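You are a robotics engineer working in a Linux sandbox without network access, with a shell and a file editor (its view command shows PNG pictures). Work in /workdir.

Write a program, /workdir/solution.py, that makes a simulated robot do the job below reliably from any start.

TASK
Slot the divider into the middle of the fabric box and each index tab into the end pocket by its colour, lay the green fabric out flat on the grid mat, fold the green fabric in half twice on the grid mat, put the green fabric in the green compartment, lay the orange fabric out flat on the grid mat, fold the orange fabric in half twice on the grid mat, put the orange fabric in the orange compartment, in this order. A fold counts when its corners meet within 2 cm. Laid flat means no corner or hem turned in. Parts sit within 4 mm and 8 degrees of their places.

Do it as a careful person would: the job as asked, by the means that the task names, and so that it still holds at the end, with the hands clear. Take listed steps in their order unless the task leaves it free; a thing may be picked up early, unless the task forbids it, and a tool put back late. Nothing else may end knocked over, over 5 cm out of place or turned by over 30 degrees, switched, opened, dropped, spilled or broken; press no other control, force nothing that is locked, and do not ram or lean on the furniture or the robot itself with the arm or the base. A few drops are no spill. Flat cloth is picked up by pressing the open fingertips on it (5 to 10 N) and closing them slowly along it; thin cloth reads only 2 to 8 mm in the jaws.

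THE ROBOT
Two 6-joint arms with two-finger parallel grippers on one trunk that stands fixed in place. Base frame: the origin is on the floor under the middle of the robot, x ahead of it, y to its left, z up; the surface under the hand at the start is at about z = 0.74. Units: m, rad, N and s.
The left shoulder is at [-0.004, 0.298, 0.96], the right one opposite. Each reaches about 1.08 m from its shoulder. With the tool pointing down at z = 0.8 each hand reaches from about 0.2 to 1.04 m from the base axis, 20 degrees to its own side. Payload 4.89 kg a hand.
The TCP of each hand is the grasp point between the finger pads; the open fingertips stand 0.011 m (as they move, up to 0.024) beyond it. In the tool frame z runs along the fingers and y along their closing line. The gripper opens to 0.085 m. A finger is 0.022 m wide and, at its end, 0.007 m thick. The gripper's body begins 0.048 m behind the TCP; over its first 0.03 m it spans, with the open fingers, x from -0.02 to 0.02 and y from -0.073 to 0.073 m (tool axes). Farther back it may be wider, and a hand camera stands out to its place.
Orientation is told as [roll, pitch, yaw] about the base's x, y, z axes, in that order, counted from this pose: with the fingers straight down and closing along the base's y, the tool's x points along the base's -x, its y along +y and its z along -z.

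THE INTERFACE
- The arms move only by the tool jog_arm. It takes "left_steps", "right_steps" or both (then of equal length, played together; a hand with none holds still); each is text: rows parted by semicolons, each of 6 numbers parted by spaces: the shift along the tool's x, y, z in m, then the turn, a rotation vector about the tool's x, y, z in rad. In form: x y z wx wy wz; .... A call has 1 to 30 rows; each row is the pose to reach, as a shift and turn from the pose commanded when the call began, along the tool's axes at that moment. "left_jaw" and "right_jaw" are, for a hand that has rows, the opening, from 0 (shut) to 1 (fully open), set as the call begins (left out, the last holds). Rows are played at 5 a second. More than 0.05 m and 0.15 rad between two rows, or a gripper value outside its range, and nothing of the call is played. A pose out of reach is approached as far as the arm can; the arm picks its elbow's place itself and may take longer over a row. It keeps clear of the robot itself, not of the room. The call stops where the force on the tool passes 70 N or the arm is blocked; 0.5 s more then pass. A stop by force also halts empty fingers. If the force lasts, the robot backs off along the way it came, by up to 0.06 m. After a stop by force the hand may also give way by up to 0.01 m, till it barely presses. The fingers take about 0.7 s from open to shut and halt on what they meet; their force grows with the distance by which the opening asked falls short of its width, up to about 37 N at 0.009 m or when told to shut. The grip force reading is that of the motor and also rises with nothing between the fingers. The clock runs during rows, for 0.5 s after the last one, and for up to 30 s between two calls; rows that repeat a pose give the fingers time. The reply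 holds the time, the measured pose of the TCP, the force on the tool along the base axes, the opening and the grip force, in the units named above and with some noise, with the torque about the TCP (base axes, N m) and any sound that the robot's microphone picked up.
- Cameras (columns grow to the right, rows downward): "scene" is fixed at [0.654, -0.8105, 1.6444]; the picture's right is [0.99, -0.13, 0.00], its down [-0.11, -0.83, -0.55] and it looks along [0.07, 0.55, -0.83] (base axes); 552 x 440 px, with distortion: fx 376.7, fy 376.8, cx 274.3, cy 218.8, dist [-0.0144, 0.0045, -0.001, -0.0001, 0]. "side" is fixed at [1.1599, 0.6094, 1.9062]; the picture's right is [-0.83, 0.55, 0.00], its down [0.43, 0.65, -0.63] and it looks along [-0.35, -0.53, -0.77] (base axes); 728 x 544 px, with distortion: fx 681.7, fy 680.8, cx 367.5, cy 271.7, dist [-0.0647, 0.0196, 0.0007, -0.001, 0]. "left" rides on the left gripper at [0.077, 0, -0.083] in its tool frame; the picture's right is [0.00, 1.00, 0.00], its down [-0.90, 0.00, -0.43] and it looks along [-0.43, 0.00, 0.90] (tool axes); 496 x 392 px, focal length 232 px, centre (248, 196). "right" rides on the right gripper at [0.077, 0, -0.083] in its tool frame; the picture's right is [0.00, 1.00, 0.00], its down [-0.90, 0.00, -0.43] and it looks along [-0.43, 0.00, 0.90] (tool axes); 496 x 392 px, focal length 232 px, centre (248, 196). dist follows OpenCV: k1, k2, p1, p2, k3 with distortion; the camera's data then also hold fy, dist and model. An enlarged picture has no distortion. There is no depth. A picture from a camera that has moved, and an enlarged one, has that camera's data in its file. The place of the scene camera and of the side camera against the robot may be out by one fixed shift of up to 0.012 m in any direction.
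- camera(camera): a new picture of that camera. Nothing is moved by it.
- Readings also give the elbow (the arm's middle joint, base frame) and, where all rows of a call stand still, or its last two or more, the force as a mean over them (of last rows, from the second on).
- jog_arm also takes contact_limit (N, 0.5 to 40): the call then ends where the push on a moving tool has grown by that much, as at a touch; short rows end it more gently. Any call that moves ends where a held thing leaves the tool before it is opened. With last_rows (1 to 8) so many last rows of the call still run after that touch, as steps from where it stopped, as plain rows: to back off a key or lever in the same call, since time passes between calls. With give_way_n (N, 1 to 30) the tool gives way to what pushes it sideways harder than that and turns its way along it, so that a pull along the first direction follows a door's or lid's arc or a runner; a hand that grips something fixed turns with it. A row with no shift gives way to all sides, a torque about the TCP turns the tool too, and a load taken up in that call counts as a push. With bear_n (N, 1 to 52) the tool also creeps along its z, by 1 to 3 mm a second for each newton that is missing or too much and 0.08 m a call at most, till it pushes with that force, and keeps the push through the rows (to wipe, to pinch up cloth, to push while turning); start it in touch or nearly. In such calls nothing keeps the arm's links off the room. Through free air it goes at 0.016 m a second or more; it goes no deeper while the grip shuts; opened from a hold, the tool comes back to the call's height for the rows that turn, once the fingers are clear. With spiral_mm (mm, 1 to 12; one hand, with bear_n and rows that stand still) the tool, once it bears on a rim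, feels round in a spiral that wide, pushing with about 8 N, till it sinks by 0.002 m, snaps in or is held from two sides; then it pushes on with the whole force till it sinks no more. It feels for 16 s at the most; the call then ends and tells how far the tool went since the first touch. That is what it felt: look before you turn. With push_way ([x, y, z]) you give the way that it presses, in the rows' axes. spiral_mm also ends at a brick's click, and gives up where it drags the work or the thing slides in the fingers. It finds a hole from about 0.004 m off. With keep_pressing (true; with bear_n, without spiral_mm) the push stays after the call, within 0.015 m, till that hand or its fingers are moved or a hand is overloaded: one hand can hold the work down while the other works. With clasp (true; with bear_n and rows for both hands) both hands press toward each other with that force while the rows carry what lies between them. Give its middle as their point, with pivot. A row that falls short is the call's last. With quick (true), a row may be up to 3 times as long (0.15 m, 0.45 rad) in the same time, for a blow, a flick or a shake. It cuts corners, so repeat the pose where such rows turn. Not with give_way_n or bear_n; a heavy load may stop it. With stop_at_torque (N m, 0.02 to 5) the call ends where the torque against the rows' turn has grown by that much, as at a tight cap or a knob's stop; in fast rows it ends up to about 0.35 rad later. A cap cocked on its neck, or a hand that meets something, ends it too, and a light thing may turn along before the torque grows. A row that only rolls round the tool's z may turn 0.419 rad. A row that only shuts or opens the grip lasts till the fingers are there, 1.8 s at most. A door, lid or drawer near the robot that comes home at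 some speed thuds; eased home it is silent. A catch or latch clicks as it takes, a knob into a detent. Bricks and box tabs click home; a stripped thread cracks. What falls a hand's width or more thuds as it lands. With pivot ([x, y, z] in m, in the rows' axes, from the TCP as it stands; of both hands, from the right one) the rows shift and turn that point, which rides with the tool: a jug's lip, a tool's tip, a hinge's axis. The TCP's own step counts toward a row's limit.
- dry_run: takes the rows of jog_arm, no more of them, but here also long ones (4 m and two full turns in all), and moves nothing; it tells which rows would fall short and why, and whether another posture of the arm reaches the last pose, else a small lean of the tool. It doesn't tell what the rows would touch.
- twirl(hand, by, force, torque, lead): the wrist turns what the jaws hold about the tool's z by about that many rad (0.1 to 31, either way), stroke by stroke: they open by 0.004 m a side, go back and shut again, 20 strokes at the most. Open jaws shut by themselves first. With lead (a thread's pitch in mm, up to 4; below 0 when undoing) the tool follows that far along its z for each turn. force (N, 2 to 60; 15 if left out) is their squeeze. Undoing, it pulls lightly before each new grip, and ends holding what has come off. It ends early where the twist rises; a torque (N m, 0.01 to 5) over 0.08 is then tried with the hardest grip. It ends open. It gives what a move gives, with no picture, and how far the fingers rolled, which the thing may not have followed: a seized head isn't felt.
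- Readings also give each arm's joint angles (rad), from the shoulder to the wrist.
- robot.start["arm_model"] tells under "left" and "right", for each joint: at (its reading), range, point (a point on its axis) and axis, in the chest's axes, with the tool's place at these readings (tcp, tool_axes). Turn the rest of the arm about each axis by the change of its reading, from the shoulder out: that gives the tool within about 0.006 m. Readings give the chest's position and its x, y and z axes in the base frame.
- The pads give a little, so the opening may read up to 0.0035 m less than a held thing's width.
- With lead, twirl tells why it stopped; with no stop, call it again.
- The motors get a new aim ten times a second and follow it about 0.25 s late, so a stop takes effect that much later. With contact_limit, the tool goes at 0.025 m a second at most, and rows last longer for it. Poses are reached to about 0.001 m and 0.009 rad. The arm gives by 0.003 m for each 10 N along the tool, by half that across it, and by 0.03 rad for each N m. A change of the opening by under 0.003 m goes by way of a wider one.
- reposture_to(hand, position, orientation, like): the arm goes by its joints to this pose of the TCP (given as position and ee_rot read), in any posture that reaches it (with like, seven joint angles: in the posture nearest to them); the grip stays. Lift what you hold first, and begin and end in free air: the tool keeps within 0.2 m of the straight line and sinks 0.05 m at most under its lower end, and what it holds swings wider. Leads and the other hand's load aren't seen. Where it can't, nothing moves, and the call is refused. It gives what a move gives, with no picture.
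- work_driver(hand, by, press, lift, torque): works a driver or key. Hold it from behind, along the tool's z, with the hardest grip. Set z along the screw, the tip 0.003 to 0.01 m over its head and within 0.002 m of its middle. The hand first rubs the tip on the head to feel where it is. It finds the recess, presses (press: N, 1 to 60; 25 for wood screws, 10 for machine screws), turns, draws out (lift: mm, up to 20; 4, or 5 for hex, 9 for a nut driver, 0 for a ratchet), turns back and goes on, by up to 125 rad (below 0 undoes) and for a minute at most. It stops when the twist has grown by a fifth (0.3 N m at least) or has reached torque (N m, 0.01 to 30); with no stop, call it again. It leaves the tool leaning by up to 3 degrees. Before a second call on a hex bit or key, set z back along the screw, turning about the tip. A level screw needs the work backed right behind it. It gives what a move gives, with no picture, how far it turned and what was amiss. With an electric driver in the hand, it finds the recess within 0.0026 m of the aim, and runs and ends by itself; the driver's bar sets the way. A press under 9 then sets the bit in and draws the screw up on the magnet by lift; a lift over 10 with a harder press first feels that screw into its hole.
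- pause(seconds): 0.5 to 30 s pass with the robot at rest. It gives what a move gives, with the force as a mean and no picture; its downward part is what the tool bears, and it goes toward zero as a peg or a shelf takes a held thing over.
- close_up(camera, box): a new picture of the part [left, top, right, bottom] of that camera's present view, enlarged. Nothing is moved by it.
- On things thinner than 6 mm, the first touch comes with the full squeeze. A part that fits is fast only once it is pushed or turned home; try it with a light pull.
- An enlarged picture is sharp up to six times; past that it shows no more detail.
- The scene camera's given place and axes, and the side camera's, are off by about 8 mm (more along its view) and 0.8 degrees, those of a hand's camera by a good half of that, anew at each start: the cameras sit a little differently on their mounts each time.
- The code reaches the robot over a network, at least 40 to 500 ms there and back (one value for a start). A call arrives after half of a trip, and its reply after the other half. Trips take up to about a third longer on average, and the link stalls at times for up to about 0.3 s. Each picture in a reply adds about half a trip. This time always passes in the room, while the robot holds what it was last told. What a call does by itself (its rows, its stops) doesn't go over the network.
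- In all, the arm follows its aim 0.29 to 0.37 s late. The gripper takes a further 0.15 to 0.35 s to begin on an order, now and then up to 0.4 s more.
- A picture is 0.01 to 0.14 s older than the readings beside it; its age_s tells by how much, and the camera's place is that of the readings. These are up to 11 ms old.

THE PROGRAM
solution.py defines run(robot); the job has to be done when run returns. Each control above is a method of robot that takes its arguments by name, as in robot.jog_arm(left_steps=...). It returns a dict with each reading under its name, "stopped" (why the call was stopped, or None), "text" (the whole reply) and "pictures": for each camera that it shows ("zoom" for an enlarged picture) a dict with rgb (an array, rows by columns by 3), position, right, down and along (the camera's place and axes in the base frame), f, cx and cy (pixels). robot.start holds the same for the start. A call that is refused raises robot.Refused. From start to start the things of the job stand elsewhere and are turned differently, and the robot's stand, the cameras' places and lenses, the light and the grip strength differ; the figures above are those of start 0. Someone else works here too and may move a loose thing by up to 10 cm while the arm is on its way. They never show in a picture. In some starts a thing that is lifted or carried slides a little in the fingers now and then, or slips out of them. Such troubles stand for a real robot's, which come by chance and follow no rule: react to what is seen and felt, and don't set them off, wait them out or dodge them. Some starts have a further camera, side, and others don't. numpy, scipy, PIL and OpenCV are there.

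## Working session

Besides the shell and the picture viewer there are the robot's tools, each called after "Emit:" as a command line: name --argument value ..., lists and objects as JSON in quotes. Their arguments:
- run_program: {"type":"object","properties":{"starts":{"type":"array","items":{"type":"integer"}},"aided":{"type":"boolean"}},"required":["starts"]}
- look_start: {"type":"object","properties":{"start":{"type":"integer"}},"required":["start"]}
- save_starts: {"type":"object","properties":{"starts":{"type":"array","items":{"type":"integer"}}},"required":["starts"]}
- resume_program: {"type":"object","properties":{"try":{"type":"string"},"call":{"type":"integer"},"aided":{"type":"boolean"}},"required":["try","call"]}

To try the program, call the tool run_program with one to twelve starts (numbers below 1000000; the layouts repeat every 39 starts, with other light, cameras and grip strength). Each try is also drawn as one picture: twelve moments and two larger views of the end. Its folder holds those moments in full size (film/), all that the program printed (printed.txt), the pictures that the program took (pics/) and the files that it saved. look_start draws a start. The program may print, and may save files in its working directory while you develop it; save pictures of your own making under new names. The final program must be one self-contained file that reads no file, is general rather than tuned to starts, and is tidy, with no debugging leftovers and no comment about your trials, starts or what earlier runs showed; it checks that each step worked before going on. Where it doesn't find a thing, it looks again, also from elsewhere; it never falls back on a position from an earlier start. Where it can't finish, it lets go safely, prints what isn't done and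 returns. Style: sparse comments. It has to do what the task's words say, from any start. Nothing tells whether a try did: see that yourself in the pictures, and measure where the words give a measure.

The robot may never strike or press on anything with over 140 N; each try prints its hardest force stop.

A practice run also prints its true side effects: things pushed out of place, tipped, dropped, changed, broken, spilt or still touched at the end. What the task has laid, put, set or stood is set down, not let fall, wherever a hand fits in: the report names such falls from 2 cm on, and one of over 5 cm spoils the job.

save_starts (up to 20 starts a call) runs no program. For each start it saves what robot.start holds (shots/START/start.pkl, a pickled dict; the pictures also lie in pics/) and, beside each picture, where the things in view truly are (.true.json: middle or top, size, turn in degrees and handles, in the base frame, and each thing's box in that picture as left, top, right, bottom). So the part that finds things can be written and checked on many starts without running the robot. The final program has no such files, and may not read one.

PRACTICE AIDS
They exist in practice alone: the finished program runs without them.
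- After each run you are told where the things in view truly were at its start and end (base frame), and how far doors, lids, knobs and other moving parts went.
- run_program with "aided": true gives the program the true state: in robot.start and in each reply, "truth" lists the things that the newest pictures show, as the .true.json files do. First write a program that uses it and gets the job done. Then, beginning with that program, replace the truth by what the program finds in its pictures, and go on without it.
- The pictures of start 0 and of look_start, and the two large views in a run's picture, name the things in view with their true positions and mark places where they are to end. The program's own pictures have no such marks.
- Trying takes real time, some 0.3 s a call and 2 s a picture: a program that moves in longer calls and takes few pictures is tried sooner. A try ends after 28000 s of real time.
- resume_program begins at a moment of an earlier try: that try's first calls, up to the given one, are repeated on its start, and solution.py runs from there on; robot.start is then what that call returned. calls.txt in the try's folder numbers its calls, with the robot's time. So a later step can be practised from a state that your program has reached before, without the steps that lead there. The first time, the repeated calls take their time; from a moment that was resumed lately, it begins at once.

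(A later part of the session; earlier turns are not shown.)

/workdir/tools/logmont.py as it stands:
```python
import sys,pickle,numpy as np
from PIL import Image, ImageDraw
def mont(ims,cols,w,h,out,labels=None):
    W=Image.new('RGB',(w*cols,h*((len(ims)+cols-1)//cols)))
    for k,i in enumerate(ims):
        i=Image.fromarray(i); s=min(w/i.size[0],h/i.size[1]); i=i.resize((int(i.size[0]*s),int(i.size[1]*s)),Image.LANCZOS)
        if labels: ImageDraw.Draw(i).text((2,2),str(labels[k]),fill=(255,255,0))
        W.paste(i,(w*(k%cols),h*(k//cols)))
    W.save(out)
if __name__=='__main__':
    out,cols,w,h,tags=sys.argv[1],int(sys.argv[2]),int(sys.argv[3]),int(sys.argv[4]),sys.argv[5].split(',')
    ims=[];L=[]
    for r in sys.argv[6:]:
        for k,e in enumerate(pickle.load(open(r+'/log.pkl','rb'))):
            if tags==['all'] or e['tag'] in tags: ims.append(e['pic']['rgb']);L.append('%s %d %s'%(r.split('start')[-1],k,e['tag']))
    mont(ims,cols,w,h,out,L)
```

```bash
cd /workdir && cat src/30_cloth.py src/35_cell.py src/dev.py
```

```text
# ---------------------------------------------------------------- seeing the fabrics

SIDE = 0.245
DEPTH = 0.032
MARGIN = 0.02
EDGE = 0.011
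Faults = collections.namedtuple('Faults', 'short long ragged ear curl peak')
SMOOTH = Faults(0.015, 0.018, 0.011, 0.0062, 0.010, 0.012)
FLAT = Faults(0.02, 0.018, 0.012, 0.0076, 0.011, 0.013)


def dyed(view, colour):
    red, blue, bright = view.tones()
    if colour == 'green':
        return (red < -0.13) & (blue < -0.06) & (bright > 12)
    return (red > 0.22) & (blue < -0.08) & (blue > -1.55 * red) & (bright > 12)


def cloth_mask(view, colour, near, allowed=True):
    """The fabric's pixels: its dyed squares or stripes, and the pale threads among them."""
    mm = view.scale(near) / 1000
    core = morph(dyed(view, colour) & allowed, cv2.MORPH_OPEN, 0.6 * mm)
    fringe = morph(core, cv2.MORPH_DILATE, 5.5 * mm)
    bluish = view.tones()[1] > 0.11
    around = [cv2.GaussianBlur((m & ~fringe).astype(np.float32), (0, 0), 4 * mm) for m in (bluish, ~bluish)]
    mask = morph(core, cv2.MORPH_CLOSE, 6 * mm) | (fringe & (around[0] > 4 * around[1]))
    return morph(mask & ~bluish, cv2.MORPH_CLOSE, 1.2 * mm)


def fit_line(points):
    """A point on the line through most of the points, and its direction in their order."""
    x, y, px, py = cv2.fitLine(points[:, :2].astype(np.float32) * 1000, cv2.DIST_HUBER, 1.0, 0.01, 0.01).ravel()
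    along = np.array([x, y, 0.0])
    return np.array([px / 1000, py / 1000, points[0, 2]]), along * np.sign(along @ (points[-1] - points[0]))


def crossing(first, second):
    (p, a), (q, b) = first, second
    return p + a * np.cross(q - p, b)[2] / np.cross(a, b)[2]


class Corner:
    """Where two hems meet, or would meet if the tip were not turned in."""

    def __init__(self, tip, inward, index, missing=0.0, merit=0.0):
        self.tip, self.inward, self.index, self.missing, self.merit = tip, inward, index, missing, merit

    def side(self, sense):
        """The direction of the hem that leaves the corner in this sense round the outline."""
        return turn(-sense * np.pi / 4 * UP) @ self.inward


Spot = collections.namedtuple('Spot', 'point closing bulk index merit corner')
Flaw = collections.namedtuple('Flaw', 'size foot outward astride rim gap')


class Cloth:
    """A fabric as it lies in one picture: its outline, hems and corners."""

    def __init__(self, view, colour, near, half=0.27, free=None):
        self.chart = chart = Chart(near, (half, half), 0.001)
        mask = chart.draw(view, cloth_mask(view, colour, near)) > 0.5
        patches = blobs(mask if free is None else mask & free(chart.points), 400)
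        if not patches:
            raise Trouble('the %s fabric is not in view' % colour)
        self.mask = ndimage.binary_fill_holes(patches[0])
        self.area = self.mask.sum() * chart.step ** 2
        self.middle = chart.points[self.mask].mean(0)
        edge = outline(self.mask)[::-1]
        run = np.r_[0, np.cumsum(np.linalg.norm(np.diff(edge, axis=0), axis=1))]
        edge = np.column_stack([np.interp(np.arange(run[-1]), run, c) for c in edge.T])
        self.edge = chart.place(ndimage.gaussian_filter1d(edge, 1.0, axis=0, mode='wrap'))
        self.seen = view.inside(view.project(self.edge), 3) & (np.abs(self.edge - near).max(1) < half - 0.004)
        self.read_weave(view)
        self.corners = self.find_corners()

    def read_weave(self, view):
        """Marks the stretches of the outline that run with the pattern, as hems do and most folds do not."""
        ink = self.chart.draw(view, np.log(view.rgb[..., 2] + 4.0))
        self.ink = ink = cv2.GaussianBlur(ink, (0, 0), 1.0) - cv2.GaussianBlur(ink, (0, 0), 6.0)
        slope = (cv2.Sobel(ink, -1, 1, 0) + 1j * cv2.Sobel(ink, -1, 0, 1)) * morph(self.mask, cv2.MORPH_ERODE, 3)
        weave = np.abs(slope) ** 2 * np.exp(4j * np.angle(slope))
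        cells = self.chart.cell(self.edge)
        local = sum(k * sample(cv2.GaussianBlur(part, (0, 0), 6), cells) for k, part in ((1, weave.real), (1j, weave.imag)))
        along = np.roll(self.edge, -7, 0) - np.roll(self.edge, 7, 0)
        slant = np.abs(wrap(np.arctan2(along[:, 1], along[:, 0]) - np.angle(local) / 4, np.pi / 2))
        self.hem = (slant < 0.25) & self.seen
        self.grain = np.angle(weave.sum()) / 4

    def evenness(self, tip, first, second):
        """How much of the pattern inside a corner is explained by threads along its two hems."""
        steps = np.arange(0.0, 0.032, 0.001)
        patch = sample(self.ink, self.chart.cell(tip + steps[:, None, None] * first + steps[:, None] * second))
        return float((patch.mean(0).var() + patch.mean(1).var()) / (patch.var() + 1e-6))

    def stretch(self, first, last):
        return np.arange(first, last) % len(self.edge)

    def find_corners(self):
        along = np.roll(self.edge, -8, 0) - np.roll(self.edge, 8, 0)
        before, after = np.roll(along, 22, 0), np.roll(along, -22, 0)
        self.bend = bend = np.arctan2(np.cross(before, after)[:, 2], (before * after).sum(1))
        found = []
        for i in np.flatnonzero((bend > 0.7) & self.seen)[::3]:
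            for gap, length in ((4, 24), (6, 44), (16, 40), (28, 40)):
                sides = self.stretch(i - gap - length, i - gap), self.stretch(i + gap, i + gap + length)
                hem = min(self.hem[side].mean() for side in sides)
                if hem < 0.6:
                    continue
                lines = [fit_line(self.edge[side]) for side in sides]
                if np.cross(lines[0][1], lines[1][1])[2] < 0.92:
                    continue
                tip, inward = crossing(*lines), unit(lines[1][1] - lines[0][1])
                ragged = max(np.abs(np.cross(self.edge[side] - p, a)[:, 2]).mean() for side, (p, a) in zip(sides, lines))
                missing = max(((self.edge[self.stretch(i - gap, i + gap)] - tip) @ inward).min(), 0.0)
                even = self.evenness(tip + inward * (0.01 + missing), -lines[0][1], lines[1][1])
                merit = hem * np.sqrt(even) * min(1.0, 0.6 + length / 100) - 150 * ragged - 10 * missing
                found.append(Corner(tip, inward, i, missing, merit))
        corners = []
        for corner in sorted(found, key=lambda c: -c.merit):
            if corner.merit > 0.1 and all(norm(corner.tip - c.tip) > 0.04 for c in corners):
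                corners.append(corner)
        return corners

    def spot(self, index):
        """A point of the outline, with the directions along it and into the cloth."""
        point, along = fit_line(self.edge[self.stretch(index - 14, index + 15)])
        return point, along, np.cross(UP, along)

    def add_relief(self, views, mat):
        """Measures how high the fabric stands over the mat."""
        low, high = self.edge.min(0), self.edge.max(0)
        self.map = Chart(at_height((low + high) / 2, mat.p[2]), (high - low)[:2] / 2 + 0.03, 0.0012)
        height, cost = relief(views, self.map, np.arange(-0.006, 0.0301, 0.0012))
        cloth = sample(morph(self.mask, cv2.MORPH_DILATE, 12), self.chart.cell(self.map.points), 0)
        bare = ~cloth & (np.abs(mat.local(self.map.points)[..., :2]) < MAT / 2 - 0.008).all(-1) & (np.abs(height) < 0.004)
        terms = (self.map.points - self.middle) * [1, 1, 0] + UP
        if bare.sum() > 2000:
            known = terms[bare][::20]
            plane = least_squares(lambda x: np.r_[known @ x - height[bare][::20], 0.3 * x[:2]], np.zeros(3), loss='cauchy', f_scale=0.0004).x
            height -= terms @ plane
        self.height = np.where(cost < 0.3, height, 0.03)

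    def under(self, point, closing):
        """The share of the fingertips that would be on the cloth at a pinch, and how high the cloth is there."""
        patch = point + np.linspace(-0.024, 0.024, 13)[:, None, None] * closing + np.linspace(-0.012, 0.012, 7)[:, None] * np.cross(UP, closing)
        on = sample(self.mask, self.chart.cell(patch), 0)
        heights = sample(self.height, self.map.cell(patch))[on]
        return min(on[:2].mean(), on[-2:].mean()), np.median(heights) if on.any() else 0.0

    def spots(self):
        """Places to pinch; the best take a single layer at a true corner, the next best at a hem or a pointed tip."""
        found = []
        for corner, sense in itertools.product(self.corners, (1, -1)):
            point = corner.tip + corner.side(sense) * (MARGIN + 1.4 * corner.missing) + corner.side(-sense) * DEPTH
            found.append((0.7, Spot(point, corner.side(-sense), corner.inward, corner.index, 0.5 + 0.5 * corner.merit, True)))
        sharpness = np.linalg.norm(np.roll(self.edge, 35, 0) + np.roll(self.edge, -35, 0) - 2 * self.edge, axis=1) / 0.07
        for i in np.flatnonzero((sharpness > 0.72) & (sharpness == ndimage.maximum_filter1d(sharpness, 60, mode='wrap')) & self.seen):
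            inward = unit(self.edge[self.stretch(i - 35, i + 36)].mean(0) - self.edge[i])
            if sample(self.mask, self.chart.cell(self.edge[i] + 0.02 * inward[None]), 0)[0]:
                found.append((0.2, Spot(self.edge[i] + 0.028 * inward, inward, inward, i, 0.7, True)))
                found.append((0.0, Spot(self.edge[i] + 0.018 * inward, np.cross(UP, inward), inward, i, 0.65, True)))
        for i in range(0, len(self.edge), 12):
            point, along, inward = self.spot(i)
            near = self.stretch(i - 20, i + 21)
            straight = np.abs((self.edge[near] - point) @ inward).max() < 0.004
            merit = 0.25 + 0.35 * self.hem[near].mean() * straight
            if self.seen[near].all():
                found.append((0.7, Spot(point + DEPTH * inward, inward, inward, i, merit, False)))
                if straight:
                    found.append((0.7, Spot(point + EDGE * inward, along, inward, i, merit - 0.1, False)))
        spots = []
        for least, spot in found:
            cover, height = self.under(spot.point, spot.closing)
            if cover >= least:
                spots.append(spot._replace(merit=spot.merit * np.interp(height, [0.003, 0.005, 0.009, 0.02], [1, 0.85, 0.55, 0.25])))
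        return spots

    def share_hem(self, first, second):
        """Whether one straight hem runs between two spots."""
        count = len(self.edge)
        start, end = min((first.index, second.index), (second.index, first.index), key=lambda ends: (ends[1] - ends[0]) % count)
        length = (end - start) % count
        return 60 < length < 1100 * norm(self.edge[end] - self.edge[start]) and self.hem[self.stretch(start, start + length)].mean() > 0.55

    def quad(self):
        """The corners of the four straight sides that fit the outline, and how far it strays from them."""
        points = cv2.boxPoints(cv2.minAreaRect(self.edge[:, :2].astype(np.float32)))
        points = np.column_stack([points, np.full(4, self.edge[0, 2])])
        lines = []
        for a, b in zip(points, np.roll(points, -1, 0)):
            off = np.abs(np.cross(self.edge - a, unit(b - a))[:, 2])
            share = (self.edge - a) @ (b - a) / norm(b - a) ** 2
            side = self.edge[(off < 0.035) & (np.abs(share - 0.5) < 0.4)]
            lines.append(fit_line(side if len(side) > 20 else np.array([a, b])))
        points = np.array([crossing(a, b) for a, b in zip(lines, lines[1:] + lines[:1])])
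        stray = np.min([np.abs(np.cross(self.edge - p, along)[:, 2]) for p, along in lines], axis=0).max()
        return points, max(stray, np.linalg.norm(self.edge[:, None] - points, axis=2).min(0).max() - 0.003)

    def peak(self):
        """How high the cloth stands at the most, specks aside."""
        inside = sample(morph(self.mask, cv2.MORPH_ERODE, 4), self.chart.cell(self.map.points), 0)
        return np.percentile(self.height[inside], 99.5)

    def tip(self, corner):
        """How much of a corner is missing, going by the hems next to it, and how high it stands."""
        gaps = np.linalg.norm(self.edge - corner, axis=1)
        i = int(gaps.argmin())
        lines = [fit_line(self.edge[self.stretch(i + a, i + b)]) for a, b in ((-55, -16), (16, 55))]
        ear = np.linalg.norm(self.edge[self.stretch(i - 16, i + 17)] - crossing(*lines), axis=1).min()
        inside = sample(morph(self.mask, cv2.MORPH_ERODE, 2), self.chart.cell(self.map.points), 0)
        heights = self.height[inside & (np.linalg.norm(self.map.points - self.edge[i], axis=2) < 0.025)]
        return np.clip(ear, gaps[i] - 0.008, gaps[i] + 0.009), np.percentile(heights, 90) if len(heights) else 0.0

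    def flaws(self):
        """Ridges and turned-in places near the rim, worst first, each with its inner foot and the way out."""
        corners, found = self.quad()[0], []
        depths, middle = np.arange(0.0, 0.13, 0.002), corners.mean(0)
        for a, b in zip(corners, np.roll(corners, -1, 0)):
            along, out = unit(b - a), np.cross(unit(b - a), UP)
            stations = [(a + along * s, out * np.sign(out @ (a - middle))) for s in np.linspace(0.02, norm(b - a) - 0.02, 7)]
            for k, (point, outward) in enumerate([(a, unit(a - middle))] + stations):
                strip = point - depths[:, None, None] * outward + np.linspace(-0.008, 0.008, 5)[:, None] * np.cross(UP, outward)
                on = sample(self.mask, self.chart.cell(strip), 0)
                heights = (sample(self.height, self.map.cell(strip)) * on).mean(1)
                gap = int(on[:, 2].argmax())
                top = int(heights[:38].argmax())
                first = min(max(top + 4, 2 * gap + 2), 45)
                rough = np.array([heights[i:i + 8].max() for i in range(first, 52)])
                foot = first + int((np.maximum(rough, 0.004) + 0.0001 * np.arange(len(rough))).argmin())
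                size = (heights[top] - 1.5 * max(rough[foot - first] - 0.003, 0)) * (1.0 if k in (1, 7) else 0.8)
                missing = depths[gap] if k else self.tip(a)[0]
                size += (0.7 if k else 2.0) * max(missing - 0.004, 0)
                rims = [i for i in range(gap + 1, top - 5) if heights[i:i + 4].max() < 0.0045 and on[i:i + 4].all() and foot - i < 28 and heights[top] > 0.006]
                if on[foot:foot + 8].all():
                    found.append(Flaw(size, point - depths[foot] * outward, outward, depths[foot - rims[-1] - 4] if rims else 0.0, point, missing))
        return sorted(found, key=lambda flaw: -flaw.size)

    def is_square(self):
        short, long, stray = self.misfit(SIDE, SIDE)
        return self.area > 0.046 and short < 0.065 and long < 0.03 and stray < 0.05

    def misfit(self, length, width):
        """How much the shortest side lacks and the longest has in excess, against a rectangle, and how ragged they are."""
        points, stray = self.quad()
        sides = np.linalg.norm(points - np.roll(points, 1, 0), axis=1)
        excess = sides - np.tile([length, width] if sides[::2].sum() > sides[1::2].sum() else [width, length], 2)
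        return -excess.min(), excess.max(), stray

    def faults(self):
        return Faults(*self.misfit(SIDE, SIDE), *np.max([self.tip(corner) for corner in self.quad()[0]], axis=0), self.peak())

    def roughness(self, limits=SMOOTH):
        """By how much the outline and the relief exceed those of a flat square."""
        return np.maximum(np.subtract(self.faults(), limits), 0).sum()

    def is_flat(self, limits):
        return self.seen.all() and self.is_square() and self.roughness(limits) == 0

    def is_folded(self, length, width):
        short, long, stray = self.misfit(length, width)
        return self.seen.all() and short < 0.018 and long < 0.016 and stray < 0.016


class Contents:
    """A fabric in a compartment of its own colour, told from the floor by its pale threads."""

    def __init__(self, view, colour, floor):
        chart = Chart(floor.p + 0.008 * UP, (0.082, 0.086), 0.001, bearing(floor.R[:, 0]))
        red, blue, _ = view.tones()
        dye = chart.draw(view, -red if colour == 'green' else red)
        pale = (np.abs(dye) < 0.2) & (chart.draw(view, np.abs(blue)) < 0.19) & (cv2.morphologyEx(dye, cv2.MORPH_BLACKHAT, disc(5)) > 0.1)
        patches = blobs(morph(np.pad(morph(pale, cv2.MORPH_OPEN, 1), 20), cv2.MORPH_CLOSE, 10)[20:-20, 20:-20], 1500)
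        self.middle, self.sides, self.fill = None, np.zeros(2), 0.0
        if patches:
            mask = ndimage.binary_fill_holes(patches[0])
            self.middle = chart.points[mask].mean(0)
            self.sides = np.sort(cv2.minAreaRect(outline(mask).astype(np.float32))[1]) * chart.step
            self.fill = mask.sum() * chart.step ** 2 / self.sides.prod()

    def is_neat(self):
        return self.sides[0] > 0.1 and self.sides[1] < 0.138 and self.fill > 0.8


# ---------------------------------------------------------------- the table

class Cell:
    """The robot, and what it has seen on the table."""

    def __init__(self, robot):
        self.body = Body(robot)
        self.eyes = Eyes(self.body)
        self.chance = np.random.default_rng(0)
        self.mat = self.box = self.brink = None
        self.parts, self.racks = {}, {}

    def park(self, hand):
        return at_height(self.body.arms[hand].base + [0.44, -0.3 if hand == 'left' else -0.08, 0], TABLE_GUESS + 0.31), TOOL_DOWN

    def viewpoint(self, hand, target, swing, tilt, distance, roll=0.0):
        """The pose from which a hand's camera looks outward and down at a target."""
        ahead = turn(swing * UP) @ self.body.arms[hand].outward(target)
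        return self.eyes.aimed(hand, target, ahead * np.sin(tilt) - UP * np.cos(tilt), distance, turn(roll * UP) @ np.cross(UP, ahead))

    def view_of(self, target, swing, tilt, distance, roll=0.0, size=None):
        """A picture of a target by the right hand, from as near the given direction as it can get."""
        for less, more in ((1.0, 0.0), (0.7, 0.1), (0.4, 0.2), (0.0, 0.3)):
            poses = {'right': self.viewpoint('right', target, swing * less, tilt + more, distance, roll * less), 'left': self.park('left')}
            if self.body.room(poses) > 0.03:
                self.body.travel(poses, dict.fromkeys(HANDS, FULL_OPEN))
                return self.eyes.look('right', size and [target], size)
        raise Trouble('a place is out of sight')

    def touch(self, point):
        """The height of the table at a point, by feel."""
        body, (p, R) = self.body, (at_height(point, TABLE_GUESS + FINGERTIP), leaning(np.cross(UP, self.body.arms['right'].outward(point))))
        body.travel({'right': (p + 0.07 * UP, R)}, {'right': 0.02})
        body.move('right', p + 0.012 * UP, R, 0.12)
        for _ in range(4):
            body.stay(['right'], 7, bear_n=6)
            if body.force('right')[2] > 4:
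                height = body.pose('right')[0][2] - FINGERTIP
                body.move('right', p + 0.07 * UP, R)
                return height
        raise Trouble('the table was not felt')

    def find_mat(self):
        """Finds the mat, and by it the colour casts of the cameras and the seat of the right one."""
        eyes, mat = self.eyes, spot_mat(self.eyes.first.values())
        for y in (0.0, -0.3, 0.2, None):
            if mat:
                break
            if y is None:
                raise Trouble('the mat was not found')
            mat = spot_mat([self.view_of(np.array([0.7, y, TABLE_GUESS]), 0.0, 0.3, 0.5)] + [eyes.look(camera) for camera in eyes.fixed])
        table = self.touch(mat.p)
        note('table %.4f' % table)
        views = [self.view_of(mat.p, 0.0, 0.09, 0.42)]
        mat = spot_mat(views) or mat
        mat.p[2] = table
        eyes.white['right'] = views[0].white = table_white(views[0], mat)
        eyes.white['left'] = table_white(eyes.look('left'), mat)
        if any(eyes.white[hand] is None for hand in HANDS):
            raise Trouble('the table round the mat was not seen')
        views += [self.view_of(mat.p, *way) for way in ((1.05, 0.26, 0.33, -2.45), (-1.2, 0.26, 0.36, 2.6), (0.0, 0.44, 0.34, 2.6))]
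        self.mat, eyes.seats['right'] = calibrate(views, mat)
        self.brink = table_edge(views, self.mat)
        note('mat', self.mat.p, np.degrees(bearing(self.mat.R[:, 0])), eyes.seats['right'], self.brink, eyes.white)

    def overview(self, attempt=0):
        """Two wide views of the table; further attempts look farther round the mat."""
        u, v = ((0.06, -0.03), (0.1, -0.25), (0.08, 0.2), (-0.1, -0.1))[attempt % 4]
        return [self.view_of(self.mat.place([u, v, 0]), swing, 0.5, 0.5) for swing in (0.6, -0.6)]

    def scene(self, but=None, hands=False):
        """The solid things, each as a shape and a frame."""
        things = [(BOX, self.box)] if self.box and but != 'box' else []
        things += [(PARTS[name], frame) for name, frame in self.parts.items() if name != but]
        return things + [(hand_shape(self.body.width(hand)), Frame(*self.body.pose(hand))) for hand in HANDS if hands]

    def spot_box(self, views):
        """Looks for the box in these views, first where it last was; what is in it moves along."""
        for frame in ([self.box] if self.box else []) + spot_box(views, self.mat.p[2]):
            frame, share = fit(views, BOX, frame, (0.02, 0.001, 0.003, 0.05), (0.02, 0.01, 0.005, 0.0025, 0.0015), self.scene('box'))
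            note('box', frame.p, np.degrees(bearing(frame.R[:, 0])).round(1), '%.2f' % share)
            if share > 0.4:
                self.move_box(frame)
                return True
        return False

    def move_box(self, frame):
        for name, part in self.parts.items():
            if self.box and (np.abs(self.box.local(part.p)) < BOX.high + 0.002).all():
                self.parts[name] = frame.holding(self.box.relative(part))
        self.box = frame

    def find_box(self, views=()):
        if not self.spot_box(views) and not any(self.spot_box(self.overview(attempt)) for attempt in (2, 0, 1)):
            raise Trouble('the box was not found')

    def find_heap(self, colour):
        """Roughly where a fabric lies."""
        chart = Chart(self.mat.p + 0.01 * UP, (0.4, 0.65), 0.004, bearing(self.mat.R[:, 0]))
        for attempt in (1, 0, 3):
            for view in self.overview(attempt):
                mask = (chart.draw(view, dyed(view, colour)) > 0.4) & self.free(chart.points)
                for blob in blobs(morph(morph(mask, cv2.MORPH_CLOSE, 3), cv2.MORPH_OPEN, 4), 250):
                    if 0.2 < mask[blob].mean() < 0.97:
                        return chart.points[blob].mean(0)
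        raise Trouble('the %s fabric was not found' % colour)

    def free(self, points):
        """Where a fabric may lie: on the mat's side of the box, and off the rack."""
        free = self.box.local(points)[..., 1] * np.sign(self.box.local(self.mat.p)[1]) > BOX.high[1] + 0.003
        for name, frame in self.racks.items():
            free &= (np.abs(frame.local(points)[..., :2]) > RACKS[name].high[:2]).any(-1)
        return free

    def clear(self, p, R, opening=0.034, but=None):
        """Whether a hand at this pose keeps off the solid things, and with all but its fingers off the table."""
        fingers = [[0, k * (opening / 2 + out), z, r] for k in (1, -1) for out, z, r in ((0.012, -0.03, 0.018), (0.002, -0.006, 0.011), (0.002, 0.009, 0.011))]
        balls = np.vstack([Arm.HAND[1:], [0, 0, -0.15, 0.05], fingers])
        centres, radii = p + balls[:, :3] @ R.T, balls[:, 3]
        if (centres[:-6, 2] - radii[:-6]).min() < self.mat.p[2] + 0.004:
            return False
        things = self.scene(but) + [(RACKS[name], frame) for name, frame in self.racks.items()]
        return all((shape.distance(frame.local(centres)) > radii + 0.002).all() for shape, frame in things)

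import os, pickle, time, sys, traceback
START=int(os.getcwd().split('start')[-1].split('_')[0]) if 'start' in os.getcwd() else 0
np.set_printoptions(precision=4,suppress=True,linewidth=200)
LOG=[]; T0=time.time(); BODY=[]
def note(*a):
    with open('notes.txt','a') as f: print('[%d %.0f #%d]'%(BODY[0].robot._n if BODY else 0,BODY[0].now['time'] if BODY else 0,len(LOG)),*a,file=f)
_init=Body.__init__
TRUTH=[None]
class Spy:
    def __init__(s,r): s.r=r
    def __getattr__(s,k):
        f=getattr(s.r,k)
        if k not in('camera','close_up'): return f
        def g(**a):
            x=f(**a); TRUTH[0]=x.get('truth'); return x
        return g
def init(s,r): _init(s,Spy(r)); BODY[:]=[s]
Body.__init__=init
_look=Eyes.look
def look(self,camera,points=None,margin=0.02,tag=''):
    v=_look(self,camera,points,margin); d=dict(v.__dict__); d['known']={}; f=sys._getframe(1)
    if f.f_code.co_name=='look_down': tag='slant' if np.any(f.f_locals['slant']) else 'survey'
    while f.f_code.co_name in('view_of','<listcomp>','look_down'): f=f.f_back
    LOG.append(dict(truth=TRUTH[0],tag=tag or f.f_code.co_name,cam=camera,view=d,colour=getattr(f.f_locals.get('self'),'colour',None),name=f.f_locals.get('name'),pic=dict(rgb=v.rgb),read={k:x for k,x in self.body.now.items() if k not in('pictures','text')}))
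    v.index=len(LOG)-1
    return v
Eyes.look=look
_fit=fit
def fit(views,shape,frame,spread,reaches,others=()):
    r=_fit(views,shape,frame,spread,reaches,others); nm=lambda s:([k for k in PARTS if PARTS[k] is s]+['box']*(s is BOX)+[s.bounds])[0]
    if views and hasattr(views[-1],'index'): LOG[views[-1].index].setdefault('fits',[]).append(dict(views=[(v.index,v.p,v.R) for v in views],shape=nm(shape),guess=frame.pose,spread=spread,reaches=reaches,others=[(nm(s),f.pose) for s,f in others],got=r[0].pose,share=r[1]))
    return r
def savelog(): pickle.dump(LOG,open('log.pkl','wb'))
def thing(tr,name):
    for t in tr or []:
        if t['name']==name: return t
def mark(x,key='grips'):
    for e in LOG[::-1]:
        if e['tag']=='survey': e[key]=x; break
_play=Body.play
def play(self,paths,jaws=None,**o):
    r=_play(self,paths,jaws,**o)
    for h,pa in paths.items():
        p,R=self.pose(h); dp=norm(p-pa[-1][0]); dr=norm(rotvec(R.T@pa[-1][1]))
        if 'contact_limit' not in o and (r or ((dp>0.008 or dr>0.04) and 'bear_n' not in o)): note('OFF',h,'%.4f %.3f'%(dp,dr),r)
    return r
Body.play=play

CAP=[1e9]
class TimeUp(Exception): pass
def gaps(colour,folds):
    t=thing(TRUTH[0],colour+' fabric')
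    if not t or 'corners' not in t: return None
    c=np.array(t['corners']); D=np.linalg.norm(c[:,None]-c,axis=2)*1000
    if folds==0: return np.array([D[i,(i+1)%4] for i in range(4)]+[D[0,2],D[1,3],(t['top_z']-.74)*1000]).round()
    if folds==1: return np.array(min([D[0,1],D[2,3]],[D[1,2],D[3,0]],key=sum)).round()
    return np.array([D.max(),D[0,1],D[2,3],D[1,2],D[3,0]]).round()
def report(f,c,folds):
    g=gaps(f.colour,folds)
    if folds==3:
        t=thing(TRUTH[0],f.colour+' fabric'); LOG[-1]['floor']=f.floor().pose
        note('STOWED',f.colour,g,t and ((f.floor().local(t['centre'])*1000).round(),(f.floor().local(t['corners']).mean(0)*1000).round(),t['top_z']),(c.sides*1000).round(),'%.2f'%c.fill,c.is_neat())
    elif folds: note('FOLD%d'%folds,f.colour,g,(np.r_[c.misfit(*FOLDED[folds]),c.peak()]*1000).round(),c.is_folded(*FOLDED[folds]))
    else: note('cloth %.4f'%c.area,*(((np.array(c.faults())*1000).round(),'FLAT'*bool(f.is_flat(c))) if c.area>.045 else ()))
    mark(folds,'folds')
    if folds==0 and not f.is_flat(c) and f.body.now['time']>CAP[0]: raise TimeUp()
```

```bash
cd /workdir && cat tools/folds.py tools/lib.py; ls runs/025_start112; head -60 runs/025_start112/notes.txt; diff src_024/40_fabric.py src/40_fabric.py | head -120
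```

```text
from lib import *
# folds.py run out size starts... : each fold sequence (flat, strip, packet, stowed)
run,out,size=sys.argv[1],sys.argv[2],int(sys.argv[3])
MT=Frame.flat([.725,-.226,.74],np.radians(-9)); ims=[];L=[]
def pic(e,centre,half):
    v=asview(e); ch=Chart(at_height(centre,.745),(half,half),.0006,np.radians(-9))
    im=cv2.remap(v.rgb,v.project(ch.points).astype(np.float32),None,cv2.INTER_LINEAR)
    im=np.clip(im*(170/max(np.percentile(im,85),60)),0,255).astype(np.uint8)
    for p,d in e.get('grips',[]):
        w=np.cross(UP,d)*.011
        for sg in(1,-1): cv2.line(im,*(tuple(int(x) for x in ch.cell(p+sg*d*.02+t*w)) for t in(1,-1)),(255,0,255),3)
    return im[::-1]
for s in sys.argv[4:]:
    lg=log(f'{run}_start{s}'); sv=[(k,e) for k,e in enumerate(lg) if 'folds' in e or 'floor' in e]
    for i,(k,e) in enumerate(sv):
        if 'floor' in e or not (e['folds']==1 and i+1<len(sv) and sv[i+1][1].get('folds') in(2,3)): continue
        for j in range(3):
            if i+j<len(sv) and (j<2 or 'floor' in sv[i+j][1]):
                k,e=sv[i+j]; t=thing(e['truth'],e['colour']+' fabric')
                ims.append(pic(e,np.array(t['centre']),.14 if j==0 else .11)); L.append('%s/%d'%(s,k))
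            else: ims.append(np.zeros((9,9,3),np.uint8)); L.append('')
mont(ims,1920//size//3*3,size,size,out,L)
import glob,sys,pickle,os
sys.path.insert(0,'/workdir/tools')
from logmont import mont
for f in sorted(glob.glob('/workdir/src/[0-9]*.py')): exec(compile(open(f).read(),f,'exec'))
np.set_printoptions(precision=4,suppress=True,linewidth=200)
def start(s): return pickle.load(open(f'/workdir/shots/{s}/start.pkl','rb'))
def log(r): return pickle.load(open(glob.glob(f'/workdir/runs/{r}')[0]+'/log.pkl','rb'))
def thing(tr,name):
    for t in tr or []:
        if t["name"]==name: return t
def asview(e):
    v=View.__new__(View); v.__dict__.update(e['view']); v.known={}
    if 'tool' in e['view']: v.tool=Frame(*e['view']['tool'])
    return v
def draw_mask(v,m,c=(255,255,0)):
    im=v.rgb.copy() if isinstance(v,View) else v
    cv2.drawContours(im,cv2.findContours(m.astype(np.uint8),cv2.RETR_LIST,cv2.CHAIN_APPROX_NONE)[0],-1,c,1); return im
MATF=Frame.flat([.725,-.226,.742],np.radians(-9))
def draw_cloth(v,c,crop=True):
    px=v.project(c.chart.points).astype(np.float32); im=cv2.remap(v.rgb,px,None,cv2.INTER_LINEAR)
    for p,h in zip(c.chart.cell(c.edge),c.hem): cv2.circle(im,tuple(int(round(x)) for x in p),0,(255,255,0) if h else (255,0,255),-1)
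    for k in c.corners:
        a,b=(tuple(int(x) for x in c.chart.cell(q)) for q in (k.tip,k.tip+0.03*k.inward)); cv2.line(im,a,b,(255,0,0),2)
    for h in c.hems():
        idx=(h.corner.index+h.sense*np.arange(15,int(h.length*1000),6))%len(c.edge)
        for i in idx:
            p,a,n=c.spot(i); cv2.circle(im,tuple(int(x) for x in c.chart.cell(p+n*(0.008 if h.sense>0 else 0.012))),1,(0,255,255) if h.end else (255,255,255),-1)
        a,b=(tuple(int(x) for x in c.chart.cell(q)) for q in (h.corner.tip,h.corner.tip+0.02*h.corner.side(h.sense))); cv2.line(im,a,b,(0,0,255) if h.sense>0 else (0,0,0),2)
    im=im[::-1].copy()
    for k in c.corners:
        x,y=c.chart.cell(k.tip+0.04*k.inward); cv2.putText(im,'%.2f/%d'%(k.merit,k.missing*1000),(int(x)-30,im.shape[0]-int(y)),0,0.45,(255,255,255),2); cv2.putText(im,'%.2f/%d'%(k.merit,k.missing*1000),(int(x)-30,im.shape[0]-int(y)),0,0.45,(0,0,0),1)
    if crop:
        x,y=c.chart.cell(c.middle); y=im.shape[0]-y; r=190
        im=cv2.getRectSubPix(im,(2*r,2*r),(float(x),float(y)))
    return im
def colour_of(v):
    ch=Chart(MATF.p,(.13,.13),.003); return max(('green','orange'),key=lambda c:ch.draw(v,dyed(v,c)).sum())
note=mark=report=lambda *a,**k:None
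calls.txt
film
film.png
log.pkl
notes.txt
pics
printed.txt
solution.py
[5 9 #0] table 0.7396
[14 24 #5] mat [ 0.7266 -0.2245  0.7396] -9.094928979832336 [0.0027 0.0013 0.0032 0.0045 0.0087 0.007 ] 0.19023690919513386 {'right': array([1.1568, 1.0467, 0.9392]), 'left': array([1.0719, 1.    , 0.9145])}
[18 31 #7] box [0.8066 0.0576 0.7403] -8.9 0.81
[22 41 #9] inspect brown [np.float64(0.98), np.float64(0.33), np.float64(0.19), np.float64(0.15)] (array([ 0.9482, -0.2924,  0.7771]), np.float64(89.5), array([ 0., -0.,  1.]))
[22 41 #9] inspect green [np.float64(0.79), np.float64(0.22), np.float64(0.25), np.float64(0.04)] (array([ 0.9037, -0.3418,  0.7717]), np.float64(89.0), array([-0., -0.,  1.]))
[22 41 #9] inspect orange [np.float64(0.87), np.float64(0.32), np.float64(0.34)] (array([ 0.9043, -0.2412,  0.7723]), np.float64(88.4), array([-0.,  0.,  1.]))
[24 50 #10] last look brown [-0.3  0.2 -0. ] 0.77
[30 59 #10] gripped 0.0061 [-1.4 -0.8  0.4] 0.0
[35 68 #11] register right [ 0.1 -1.9 -1.3] 0.74
[36 68 #12] register left [-4.   3.4  2.2] 0.86
[36 68 #12] gauge [-0.  -1.5  1.2] [-0.9  0.1 -0.4] [ 1.   0.7 72.3] 0.81
[40 77 #12] lower [ 0.  -0.4  0.8] [ 0.  -0.1 -0.9] None
[43 81 #13] register right [ 0.1 -0.2  0.2] 0.77
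[44 81 #14] register left [-4.2  3.6  2.1] 0.80
[44 81 #14] gauge [ 0.1 -0.4  0.2] [-0.5 -0.   0.1] [0.2 0.3 6. ] 0.90
[46 86 #15] last look green [ 0.7  0.3 -0.1] 1.00
[52 95 #15] gripped 0.0504 [0.3 0.2 0.7] 0.0
[57 105 #16] register right [0.1 0.3 0.4] 0.85
[58 105 #17] register left [-0.5  6.4  2.1] 0.71
[58 105 #17] gauge [ 0.5 -0.6  4.1] [-1.4 -1.5  0.5] [-178.1    0.9   70.2] 0.64
[62 112 #17] lower [ 0.8  1.4 21.6] [ 0.1 -1.   0.7] stopped in row 8 (right hand): the force on the tool changed by as much as was asked; the commanded pose now lies on the row's line, as far along as the tool go
[63 115 #17] lower [ 0.3 -0.6  1.5] [ 2.6 -0.7  0.1] None
[66 118 #18] register right [-0.2  0.2 -0.6] 0.81
[67 118 #19] register left [-0.4  6.3  2.7] 0.79
[67 118 #19] gauge [-0.3  0.3 -1.1] [-0.5 -0.1  0.6] [-177.1    0.3   21. ] 0.68
[69 123 #20] last look orange [0.6 0.8 0.2] 0.95
[75 132 #20] gripped 0.05 [-0.1 -1.3 -0.2] 40.0
[80 141 #21] register right [-1.4  1.3 -0.1] 0.90
[81 141 #22] register left [-0.2  3.4  1.9] 0.78
[81 141 #22] gauge [-0.8  0.9  0.6] [-0.1 -0.9  0.5] [180.9  -0.4  67.7] 0.89
[85 149 #22] lower [-1.2 -0.9  0.4] [-0.4 -0.2  0.2] None
[88 152 #23] register right [-1.1 -0.1 -0.3] 0.91
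[89 152 #24] register left [-0.7  3.6  1.9] 0.77
[89 152 #24] gauge [ 0.5 -1.  -0.7] [0.6 0.6 1.5] [177.6  -0.2  21.7] 0.80
[89 152 #24] RIGID DONE
[99 170 #29] cloth 0.0159
[99 170 #29] pair 0.87/0.88 n2  -1.0 t0.4 [-0.11 -0.2 ]d0.40 [-0.06 -0.34]e0.18
[103 182 #29] closed 1.6 1.7
[106 192 #29] taut 0.158 0.031 1.9
[123 223 #32] cloth 0.0384
[123 223 #32] pair 2.17/2.17 n1 hem 1.0 t0.0 [-0.04  0.11]C1.00 [0.12 0.01]C0.48
[127 234 #32] closed 2.0 1.2
[130 242 #32] taut 0.203 0.030 1.9
[149 282 #36] cloth 0.0505 [68.  6. 14.  9. 16. 16.] 
[149 282 #36] pair 2.95/2.95 n1 hem -1.0 t0.0 [-0.06  0.06]C0.98 [ 0.02 -0.12]C1.01
[153 299 #36] closed 2.0 2.3
[156 306 #36] taut 0.202 0.023 1.0
[172 332 #39] cloth 0.0562 [14.  0.  5.  5.  5.  9.] FLAT
[176 346 #39] closed 2.0 2.2
[188 365 #42] FOLD1 green [113. 105.] [ 6.  7. 15. 12.] True
[192 378 #42] closed 2.3 1.3
[204 398 #45] FOLD2 green [171. 110. 104. 143. 118.] [-3. 48. 62. 26.] False
[204 398 #45] pair 0.88/1.29 n27  1.0 t0.4 [-0.12  0.03]e0.21 [0.   0.02]e0.46
[208 414 #45] closed 2.1 1.7
[211 422 #45] taut 0.107 0.013 1.8
[228 456 #48] cloth 0.0200
[228 456 #48] pair 1.71/1.81 n3 hem -1.0 t0.4 [-0.07  0.05]C0.40 [-0.   -0.04]C0.97
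[232 470 #48] closed 3.0 1.5
[235 476 #48] taut 0.097 0.009 1.5
[251 503 #51] cloth 0.0217
83c83
<         self.areas, self.ironed, self.turned = [], [], False
---
>         self.areas, self.remedies = [], []
107c107
<             if cloth.seen.mean() > 0.98 or attempt >= 2:
---
>             if cloth.seen.all() or attempt >= 2:
197c197
<             paths = {}
---
>             paths, jaws = {}, {}
201c201,202
<                 shift *= body.arms[hand].solve(p + shift, R, 0.05) is not None and self.cell.clear(p + shift, R, opening)
---
>                 clear = self.cell.clear(p + shift, R, opening)
>                 shift *= clear and body.arms[hand].solve(p + shift, R, 0.05) is not None
203,204c204,206
<             body.play(paths, dict.fromkeys(paths, opening), bear_n=10)
<         self.let_go(body.jaws[next(iter(self.held))], 0)
---
>                 jaws[hand] = opening if clear else max(body.jaws[hand], 0.02)
>             body.play(paths, jaws, bear_n=10)
>         self.withdraw()
229,239c231,264
<     def shift(self, cloth, swing):
<         """Slides the fabric to the middle of the mat under the pressed fingertips, and turns it on the way."""
<         middle, closing = cloth.quad()[0].mean(0), turn(-swing / 2 * UP) @ self.mat.R[:, 1]
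<         shift = at_height(self.mat.place([-0.005, 0, 0]) - middle, 0.0)
<         way = lambda _: [{'right': (middle + s * shift, turn(s * swing * UP) @ closing)} for s in (0.5, 1.0)]
<         note('shift', (shift @ self.mat.R).round(3), '%.2f' % swing)
<         self.press(self.choose({'right': (middle, closing)}, way), 0.06)
<         p, R = self.body.pose('right')
<         steps = eased(3 + int(max(norm(shift) / 0.008, abs(swing) / 0.08)))
<         self.body.play({'right': [(p + s * shift, turn(s * swing * UP) @ R) for s in steps]}, bear_n=7)
<         self.let_go(0.06, 0)
---
>     def slide(self, point, stops):
>         """Slides the fabric under the pressed fingertips; each stop is a place for the point, and a turn."""
>         swings = [0.0] + [swing for _, swing in stops]
>         closing = turn(-(min(swings) + max(swings)) / 2 * UP) @ self.mat.R[:, 1]
>         way = lambda _: [{'right': (place, turn(swing * UP) @ closing)} for place, swing in stops]
>         self.press(self.choose({'right': (point, closing)}, way), 0.06)
>         (p, R), rows, last = self.body.pose('right'), [], np.zeros(3)
>         for place, swing in stops:
>             goal = np.r_[(place - point)[:2], swing]
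>             count = 3 + int(max(norm((goal - last)[:2]) / 0.008, abs(goal[2] - last[2]) / 0.09))
>             rows += [last + s * (goal - last) for s in np.r_[eased(count), 1]]
>             last = goal
>         self.body.play({'right': [(p + at_height(row, 0.0), turn(row[2] * UP) @ R) for row in rows]}, bear_n=7)
>         self.withdraw()
> 
>     def centre(self, cloth):
>         """Brings the fabric to the middle of the mat, square with it."""
>         corners = cloth.quad()[0]
>         askew = wrap(bearing(corners[1] - corners[0]) - bearing(self.mat.R[:, 0]), np.pi / 2)
>         note('shift', self.mat.local(corners.mean(0))[:2].round(3), '%.2f' % askew)
>         self.slide(corners.mean(0), [(self.mat.place([-0.005, 0, 0]), -askew)])
> 
>     def scrape(self, cloth):
>         """Slides the worst flaw out over the table's edge, where what is tucked in drops free, and draws it back."""
>         flaw, middle = cloth.flaws()[0], cloth.quad()[0].mean(0)
>         reach = (flaw.rim - middle) @ flaw.outward
>         swing = wrap(bearing(-self.mat.R[:, 0]) - bearing(flaw.outward) + 0.4) - 0.4
>         out = self.cell.brink + 2 * max(flaw.gap, cloth.faults().short - 0.005) + 0.035 - reach
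>         back, square = np.clip(out - 0.12, 0.0, 0.03), np.pi / 4 * (reach > 0.145)
>         note('scrape', self.mat.local(flaw.rim)[:2].round(2), '%.0f %.0f %.2f %.3f' % (1000 * flaw.size, 1000 * flaw.gap, swing, out))
>         mark([(middle, middle, flaw.rim, True)], 'strokes')
>         stops = [(back - 0.02, -0.02, 0.1 * swing), (back - 0.02, -0.02, swing), (-min(out, 0.12), -0.02, swing),
>                  (back * np.cos(square) - 0.005, back * np.sin(square), swing + square)]
>         self.slide(middle - back * flaw.outward, [(self.mat.place([u, v, 0]), angle) for u, v, angle in stops])
252,257c277,283
<     def let_go(self, opening=0.03, rows=3):
<         body = self.body
<         if rows:
<             body.stay(self.held, rows, opening)
<         poses = {hand: body.pose(hand) for hand in self.held}
<         body.sweep({hand: [(p - 0.06 * R[:, 2], R)] for hand, (p, R) in poses.items()}, 0.15, {hand: opening for hand in poses})
---
>     def let_go(self, opening=0.03):
>         self.body.stay(self.held, 3, opening)
>         self.withdraw()
> 
>     def withdraw(self):
>         poses = {hand: self.body.pose(hand) for hand in self.held}
>         self.body.sweep({hand: [(p - 0.06 * R[:, 2], R)] for hand, (p, R) in poses.items()}, 0.15)
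330c356
<                 score += 0.15 * (side < 0 and cloth.area > 0.046)
---
>                 score += 0.3 * (side < 0 and cloth.area > 0.046)
355,362c381,392
<     def swing_for(self, cloth):
<         """The least turn that squares the fabric with the mat and brings its worst flaw, if any, to the near side."""
<         corners = cloth.quad()[0]
<         askew = wrap(bearing(corners[1] - corners[0]) - bearing(self.mat.R[:, 0]), np.pi / 2)
<         swings = sorted(np.arange(-2, 3) * np.pi / 2 - askew, key=abs)
<         for flaw in [] if cloth.is_flat() else cloth.flaws()[:1]:
<             swings = [swing for swing in swings if turn(swing * UP) @ level(flaw.foot - corners.mean(0)) @ self.mat.R[:, 0] < -0.3]
<         return swings[0]
---
>     def is_flat(self, cloth):
>         """Mere waves are let pass once some smoothing has been tried."""
>         return cloth.is_flat(SMOOTH if len(self.remedies) < 2 else FLAT)
> 
>     def remedy(self, cloth):
>         """What to try next on a fabric that is nearly flat; None once neither scraping nor ironing helps."""
>         roughness = cloth.roughness()
>         options = [self.iron, self.scrape][::-1 if cloth.flaws()[0].gap > SMOOTH.ear else 1]
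>         spent = [step for step, before in self.remedies if roughness > 0.8 * before] + [self.scrape] * (self.cell.brink is None)
>         options = [step for step in options if step not in spent and len(self.remedies) < 7]
>         self.remedies += [(step, roughness) for step in options[:1]]
>         return options[0] if options else None
366,374c396,400
<         if cloth.is_flat():
<             return self.shift(cloth, self.swing_for(cloth))
<         if cloth.is_square():
<             if len(self.ironed) < 4 and all(cloth.roughness() < max(0.85 * before, 0.004) for before in self.ironed[-1:]):
<                 self.ironed.append(cloth.roughness())
<                 return self.iron(cloth)
<             if not self.turned and abs(self.swing_for(cloth)) > 0.3:
```

```bash
cd /workdir && grep -h -B1 "FOLD2" runs/024_start*/notes.txt | grep -v '^--' | paste - - | awk '{$1="";$2="";print}' | cut -c1-150; grep -h -B1 "STOWED" runs/02[45]_start*/notes.txt | grep closed | awk '{printf "%s ",$5}'; sed -n '/def halve/,/def stow/p' src_024/40_fabric.py; cd tools && python3 folds.py 024 210 ../view/a.png 100 101 102 103 104 105 106 107 108 109 110 111
```

```text
  #68] closed 2.1 [388 685 #71] FOLD2 green [167. 123. 113. 114. 119.] [13. 14. 10. 30.] True
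  #50] closed 2.4 [257 434 #53] FOLD2 green [170. 121. 129. 117. 116.] [ 3. 6. 3. 22.] True
  #84] closed 1.8 [434 749 #87] FOLD2 orange [163. 109. 125. 122. 105.] [ 4. 13. 15. 31.] True
  #105] closed 1.5 [568 1005 #108] FOLD2 green [165. 114. 120. 121. 109.] [ 1. 4. 6. 31.] True
  #52] closed 1.5 [248 458 #55] FOLD2 green [212. 76. 119. 151. 173.] [ 4. 73. 40. 30.] False
  #77] closed 4.1 [391 745 #80] FOLD2 green [172. 122. 122. 115. 121.] [ 0. 3. 6. 18.] True
  #45] closed 2.0 [211 388 #48] FOLD2 green [170. 128. 123. 115. 113.] [ 1. 2. 7. 30.] True
  #82] closed 1.8 [440 828 #85] FOLD2 orange [214. 61. 114. 167. 192.] [17. 56. 21. 30.] False
  #79] closed 2.4 [354 651 #82] FOLD2 green [177. 123. 129. 118. 122.] [-2. 10. 9. 17.] True
  #52] closed 2.2 [244 445 #55] FOLD2 green [179. 121. 125. 131. 119.] [ 0. 14. 7. 24.] True
  #92] closed 2.0 [514 1006 #95] FOLD2 orange [229. 76. 134. 174. 179.] [16. 84. 26. 31.] False
  #87] closed 1.7 [414 810 #90] FOLD2 green [213. 183. 111. 129. 93.] [-4. 64. 40. 30.] False
  #99] closed 1.9 [494 971 #102] FOLD2 green [175. 128. 139. 105. 121.] [ 1. 14. 15. 30.] True
  #47] closed 1.7 [233 406 #50] FOLD2 green [219. 85. 120. 156. 172.] [-7. 60. 20. 31.] False
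  #77] closed 1.7 [410 729 #80] FOLD2 green [178. 125. 115. 134. 94.] [ 8. 37. 37. 31.] False
  #76] closed 1.8 [393 817 #79] FOLD2 green [172. 125. 129. 115. 116.] [ 2. 5. 5. 19.] True
  #41] closed 2.5 [192 367 #44] FOLD2 green [172. 122. 122. 118. 120.] [-1. 3. 5. 18.] True
  #78] closed 1.8 [411 808 #81] FOLD2 orange [168. 124. 119. 115. 112.] [ 4. 7. 9. 30.] True
  #38] closed 2.8 [179 320 #41] FOLD2 green [168. 116. 117. 124. 112.] [ 4. 22. 22. 30.] False
  #86] closed 2.6 [491 942 #89] FOLD2 green [171. 122. 121. 122. 119.] [ 2. 5. 3. 20.] True
2.4 2.4 3.3 1.7 3.0 2.4 3.0 2.5 1.8 2.9 2.5 2.5 2.0 2.8 2.5 2.4 2.1 4.0 2.6     def halve(self, cloth, hands, end, lead):
        """Lifts the fabric by its middle line, so that the halves hang together, and lays them down as one."""
        corners = cloth.quad()[0]
        sides = [corners[k + 1] - corners[k] + corners[k - 2] - corners[k - 1] for k in (0, 1)]
        along, across = (side / 2 for side in sorted(sides, key=lambda side: -abs(side @ end.R[:, 0])))
        inward, across = unit(along) * np.sign(along @ end.R[:, 0]), across * np.sign(across @ end.R[:, 1])
        hang, reach = (norm(along) - PLEAT) / 2, (norm(across) / 2 - 0.014) * (len(hands) - 1)
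        lanes = dict(zip(hands, (reach, -reach)))
        points = {hand: corners.mean(0) + v * unit(across) for hand, v in lanes.items()}
        stations = [{hand: (end.place([lead * (hang / 2 - PLEAT / 4 - s), 1.012 * v, z]), end.R[:, 0]) for hand, v in lanes.items()}
                    for s, z in ((1.15 * hang + 0.035, hang + 0.03), (1.15 * hang + 0.01, hang - 0.01), (0.5 * hang, 0.55 * hang), (0.03, 0.042), (0.0, 0.006))]
        grips = self.choose({hand: (point, inward) for hand, point in points.items()}, lambda _: stations[::4], (0.0, 0.2))
        mark([(point, inward) for point in points.values()])
        self.pinch(grips)
        self.carry([{hand: (grip.point + (hang + 0.025) * UP, inward) for hand, grip in grips.items()}], 0.12)
        self.carry(stations[:1], ease=True)
        self.carry(stations[1:], 0.1)
        self.let_go()

    def floor(self):
        """The floor of the fabric's compartment, with its second axis pointing away from the mat."""
        box = self.cell.box
        away = -box.R[:, 1] * np.sign(box.local(self.mat.p)[1])
        return Frame.flat(box.place(COMPARTMENTS[self.colour]), bearing(away) - np.pi / 2)

    def fold(self, cloth, folds):
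        """The first fold takes both hands; the second leaves the packet before its compartment, with the crease toward it."""
        if folds == 0:
            return self.halve(cloth, HANDS, self.on_mat(-0.02, 0.0, 0.1), -1)
        return self.halve(cloth, ['right'], self.on_mat(np.clip(self.mat.local(self.floor().p)[0], -0.07, 0.06), 0.02, np.pi / 2), 1)

    def stow(self, packet):Traceback (most recent call last):
  File "/workdir/tools/folds.py", line 3, in <module>
    run,out,size=sys.argv[1],sys.argv[2],int(sys.argv[3])
                                         ~~~^^^^^^^^^^^^^
ValueError: invalid literal for int() with base 10: '../view/a.png'
```

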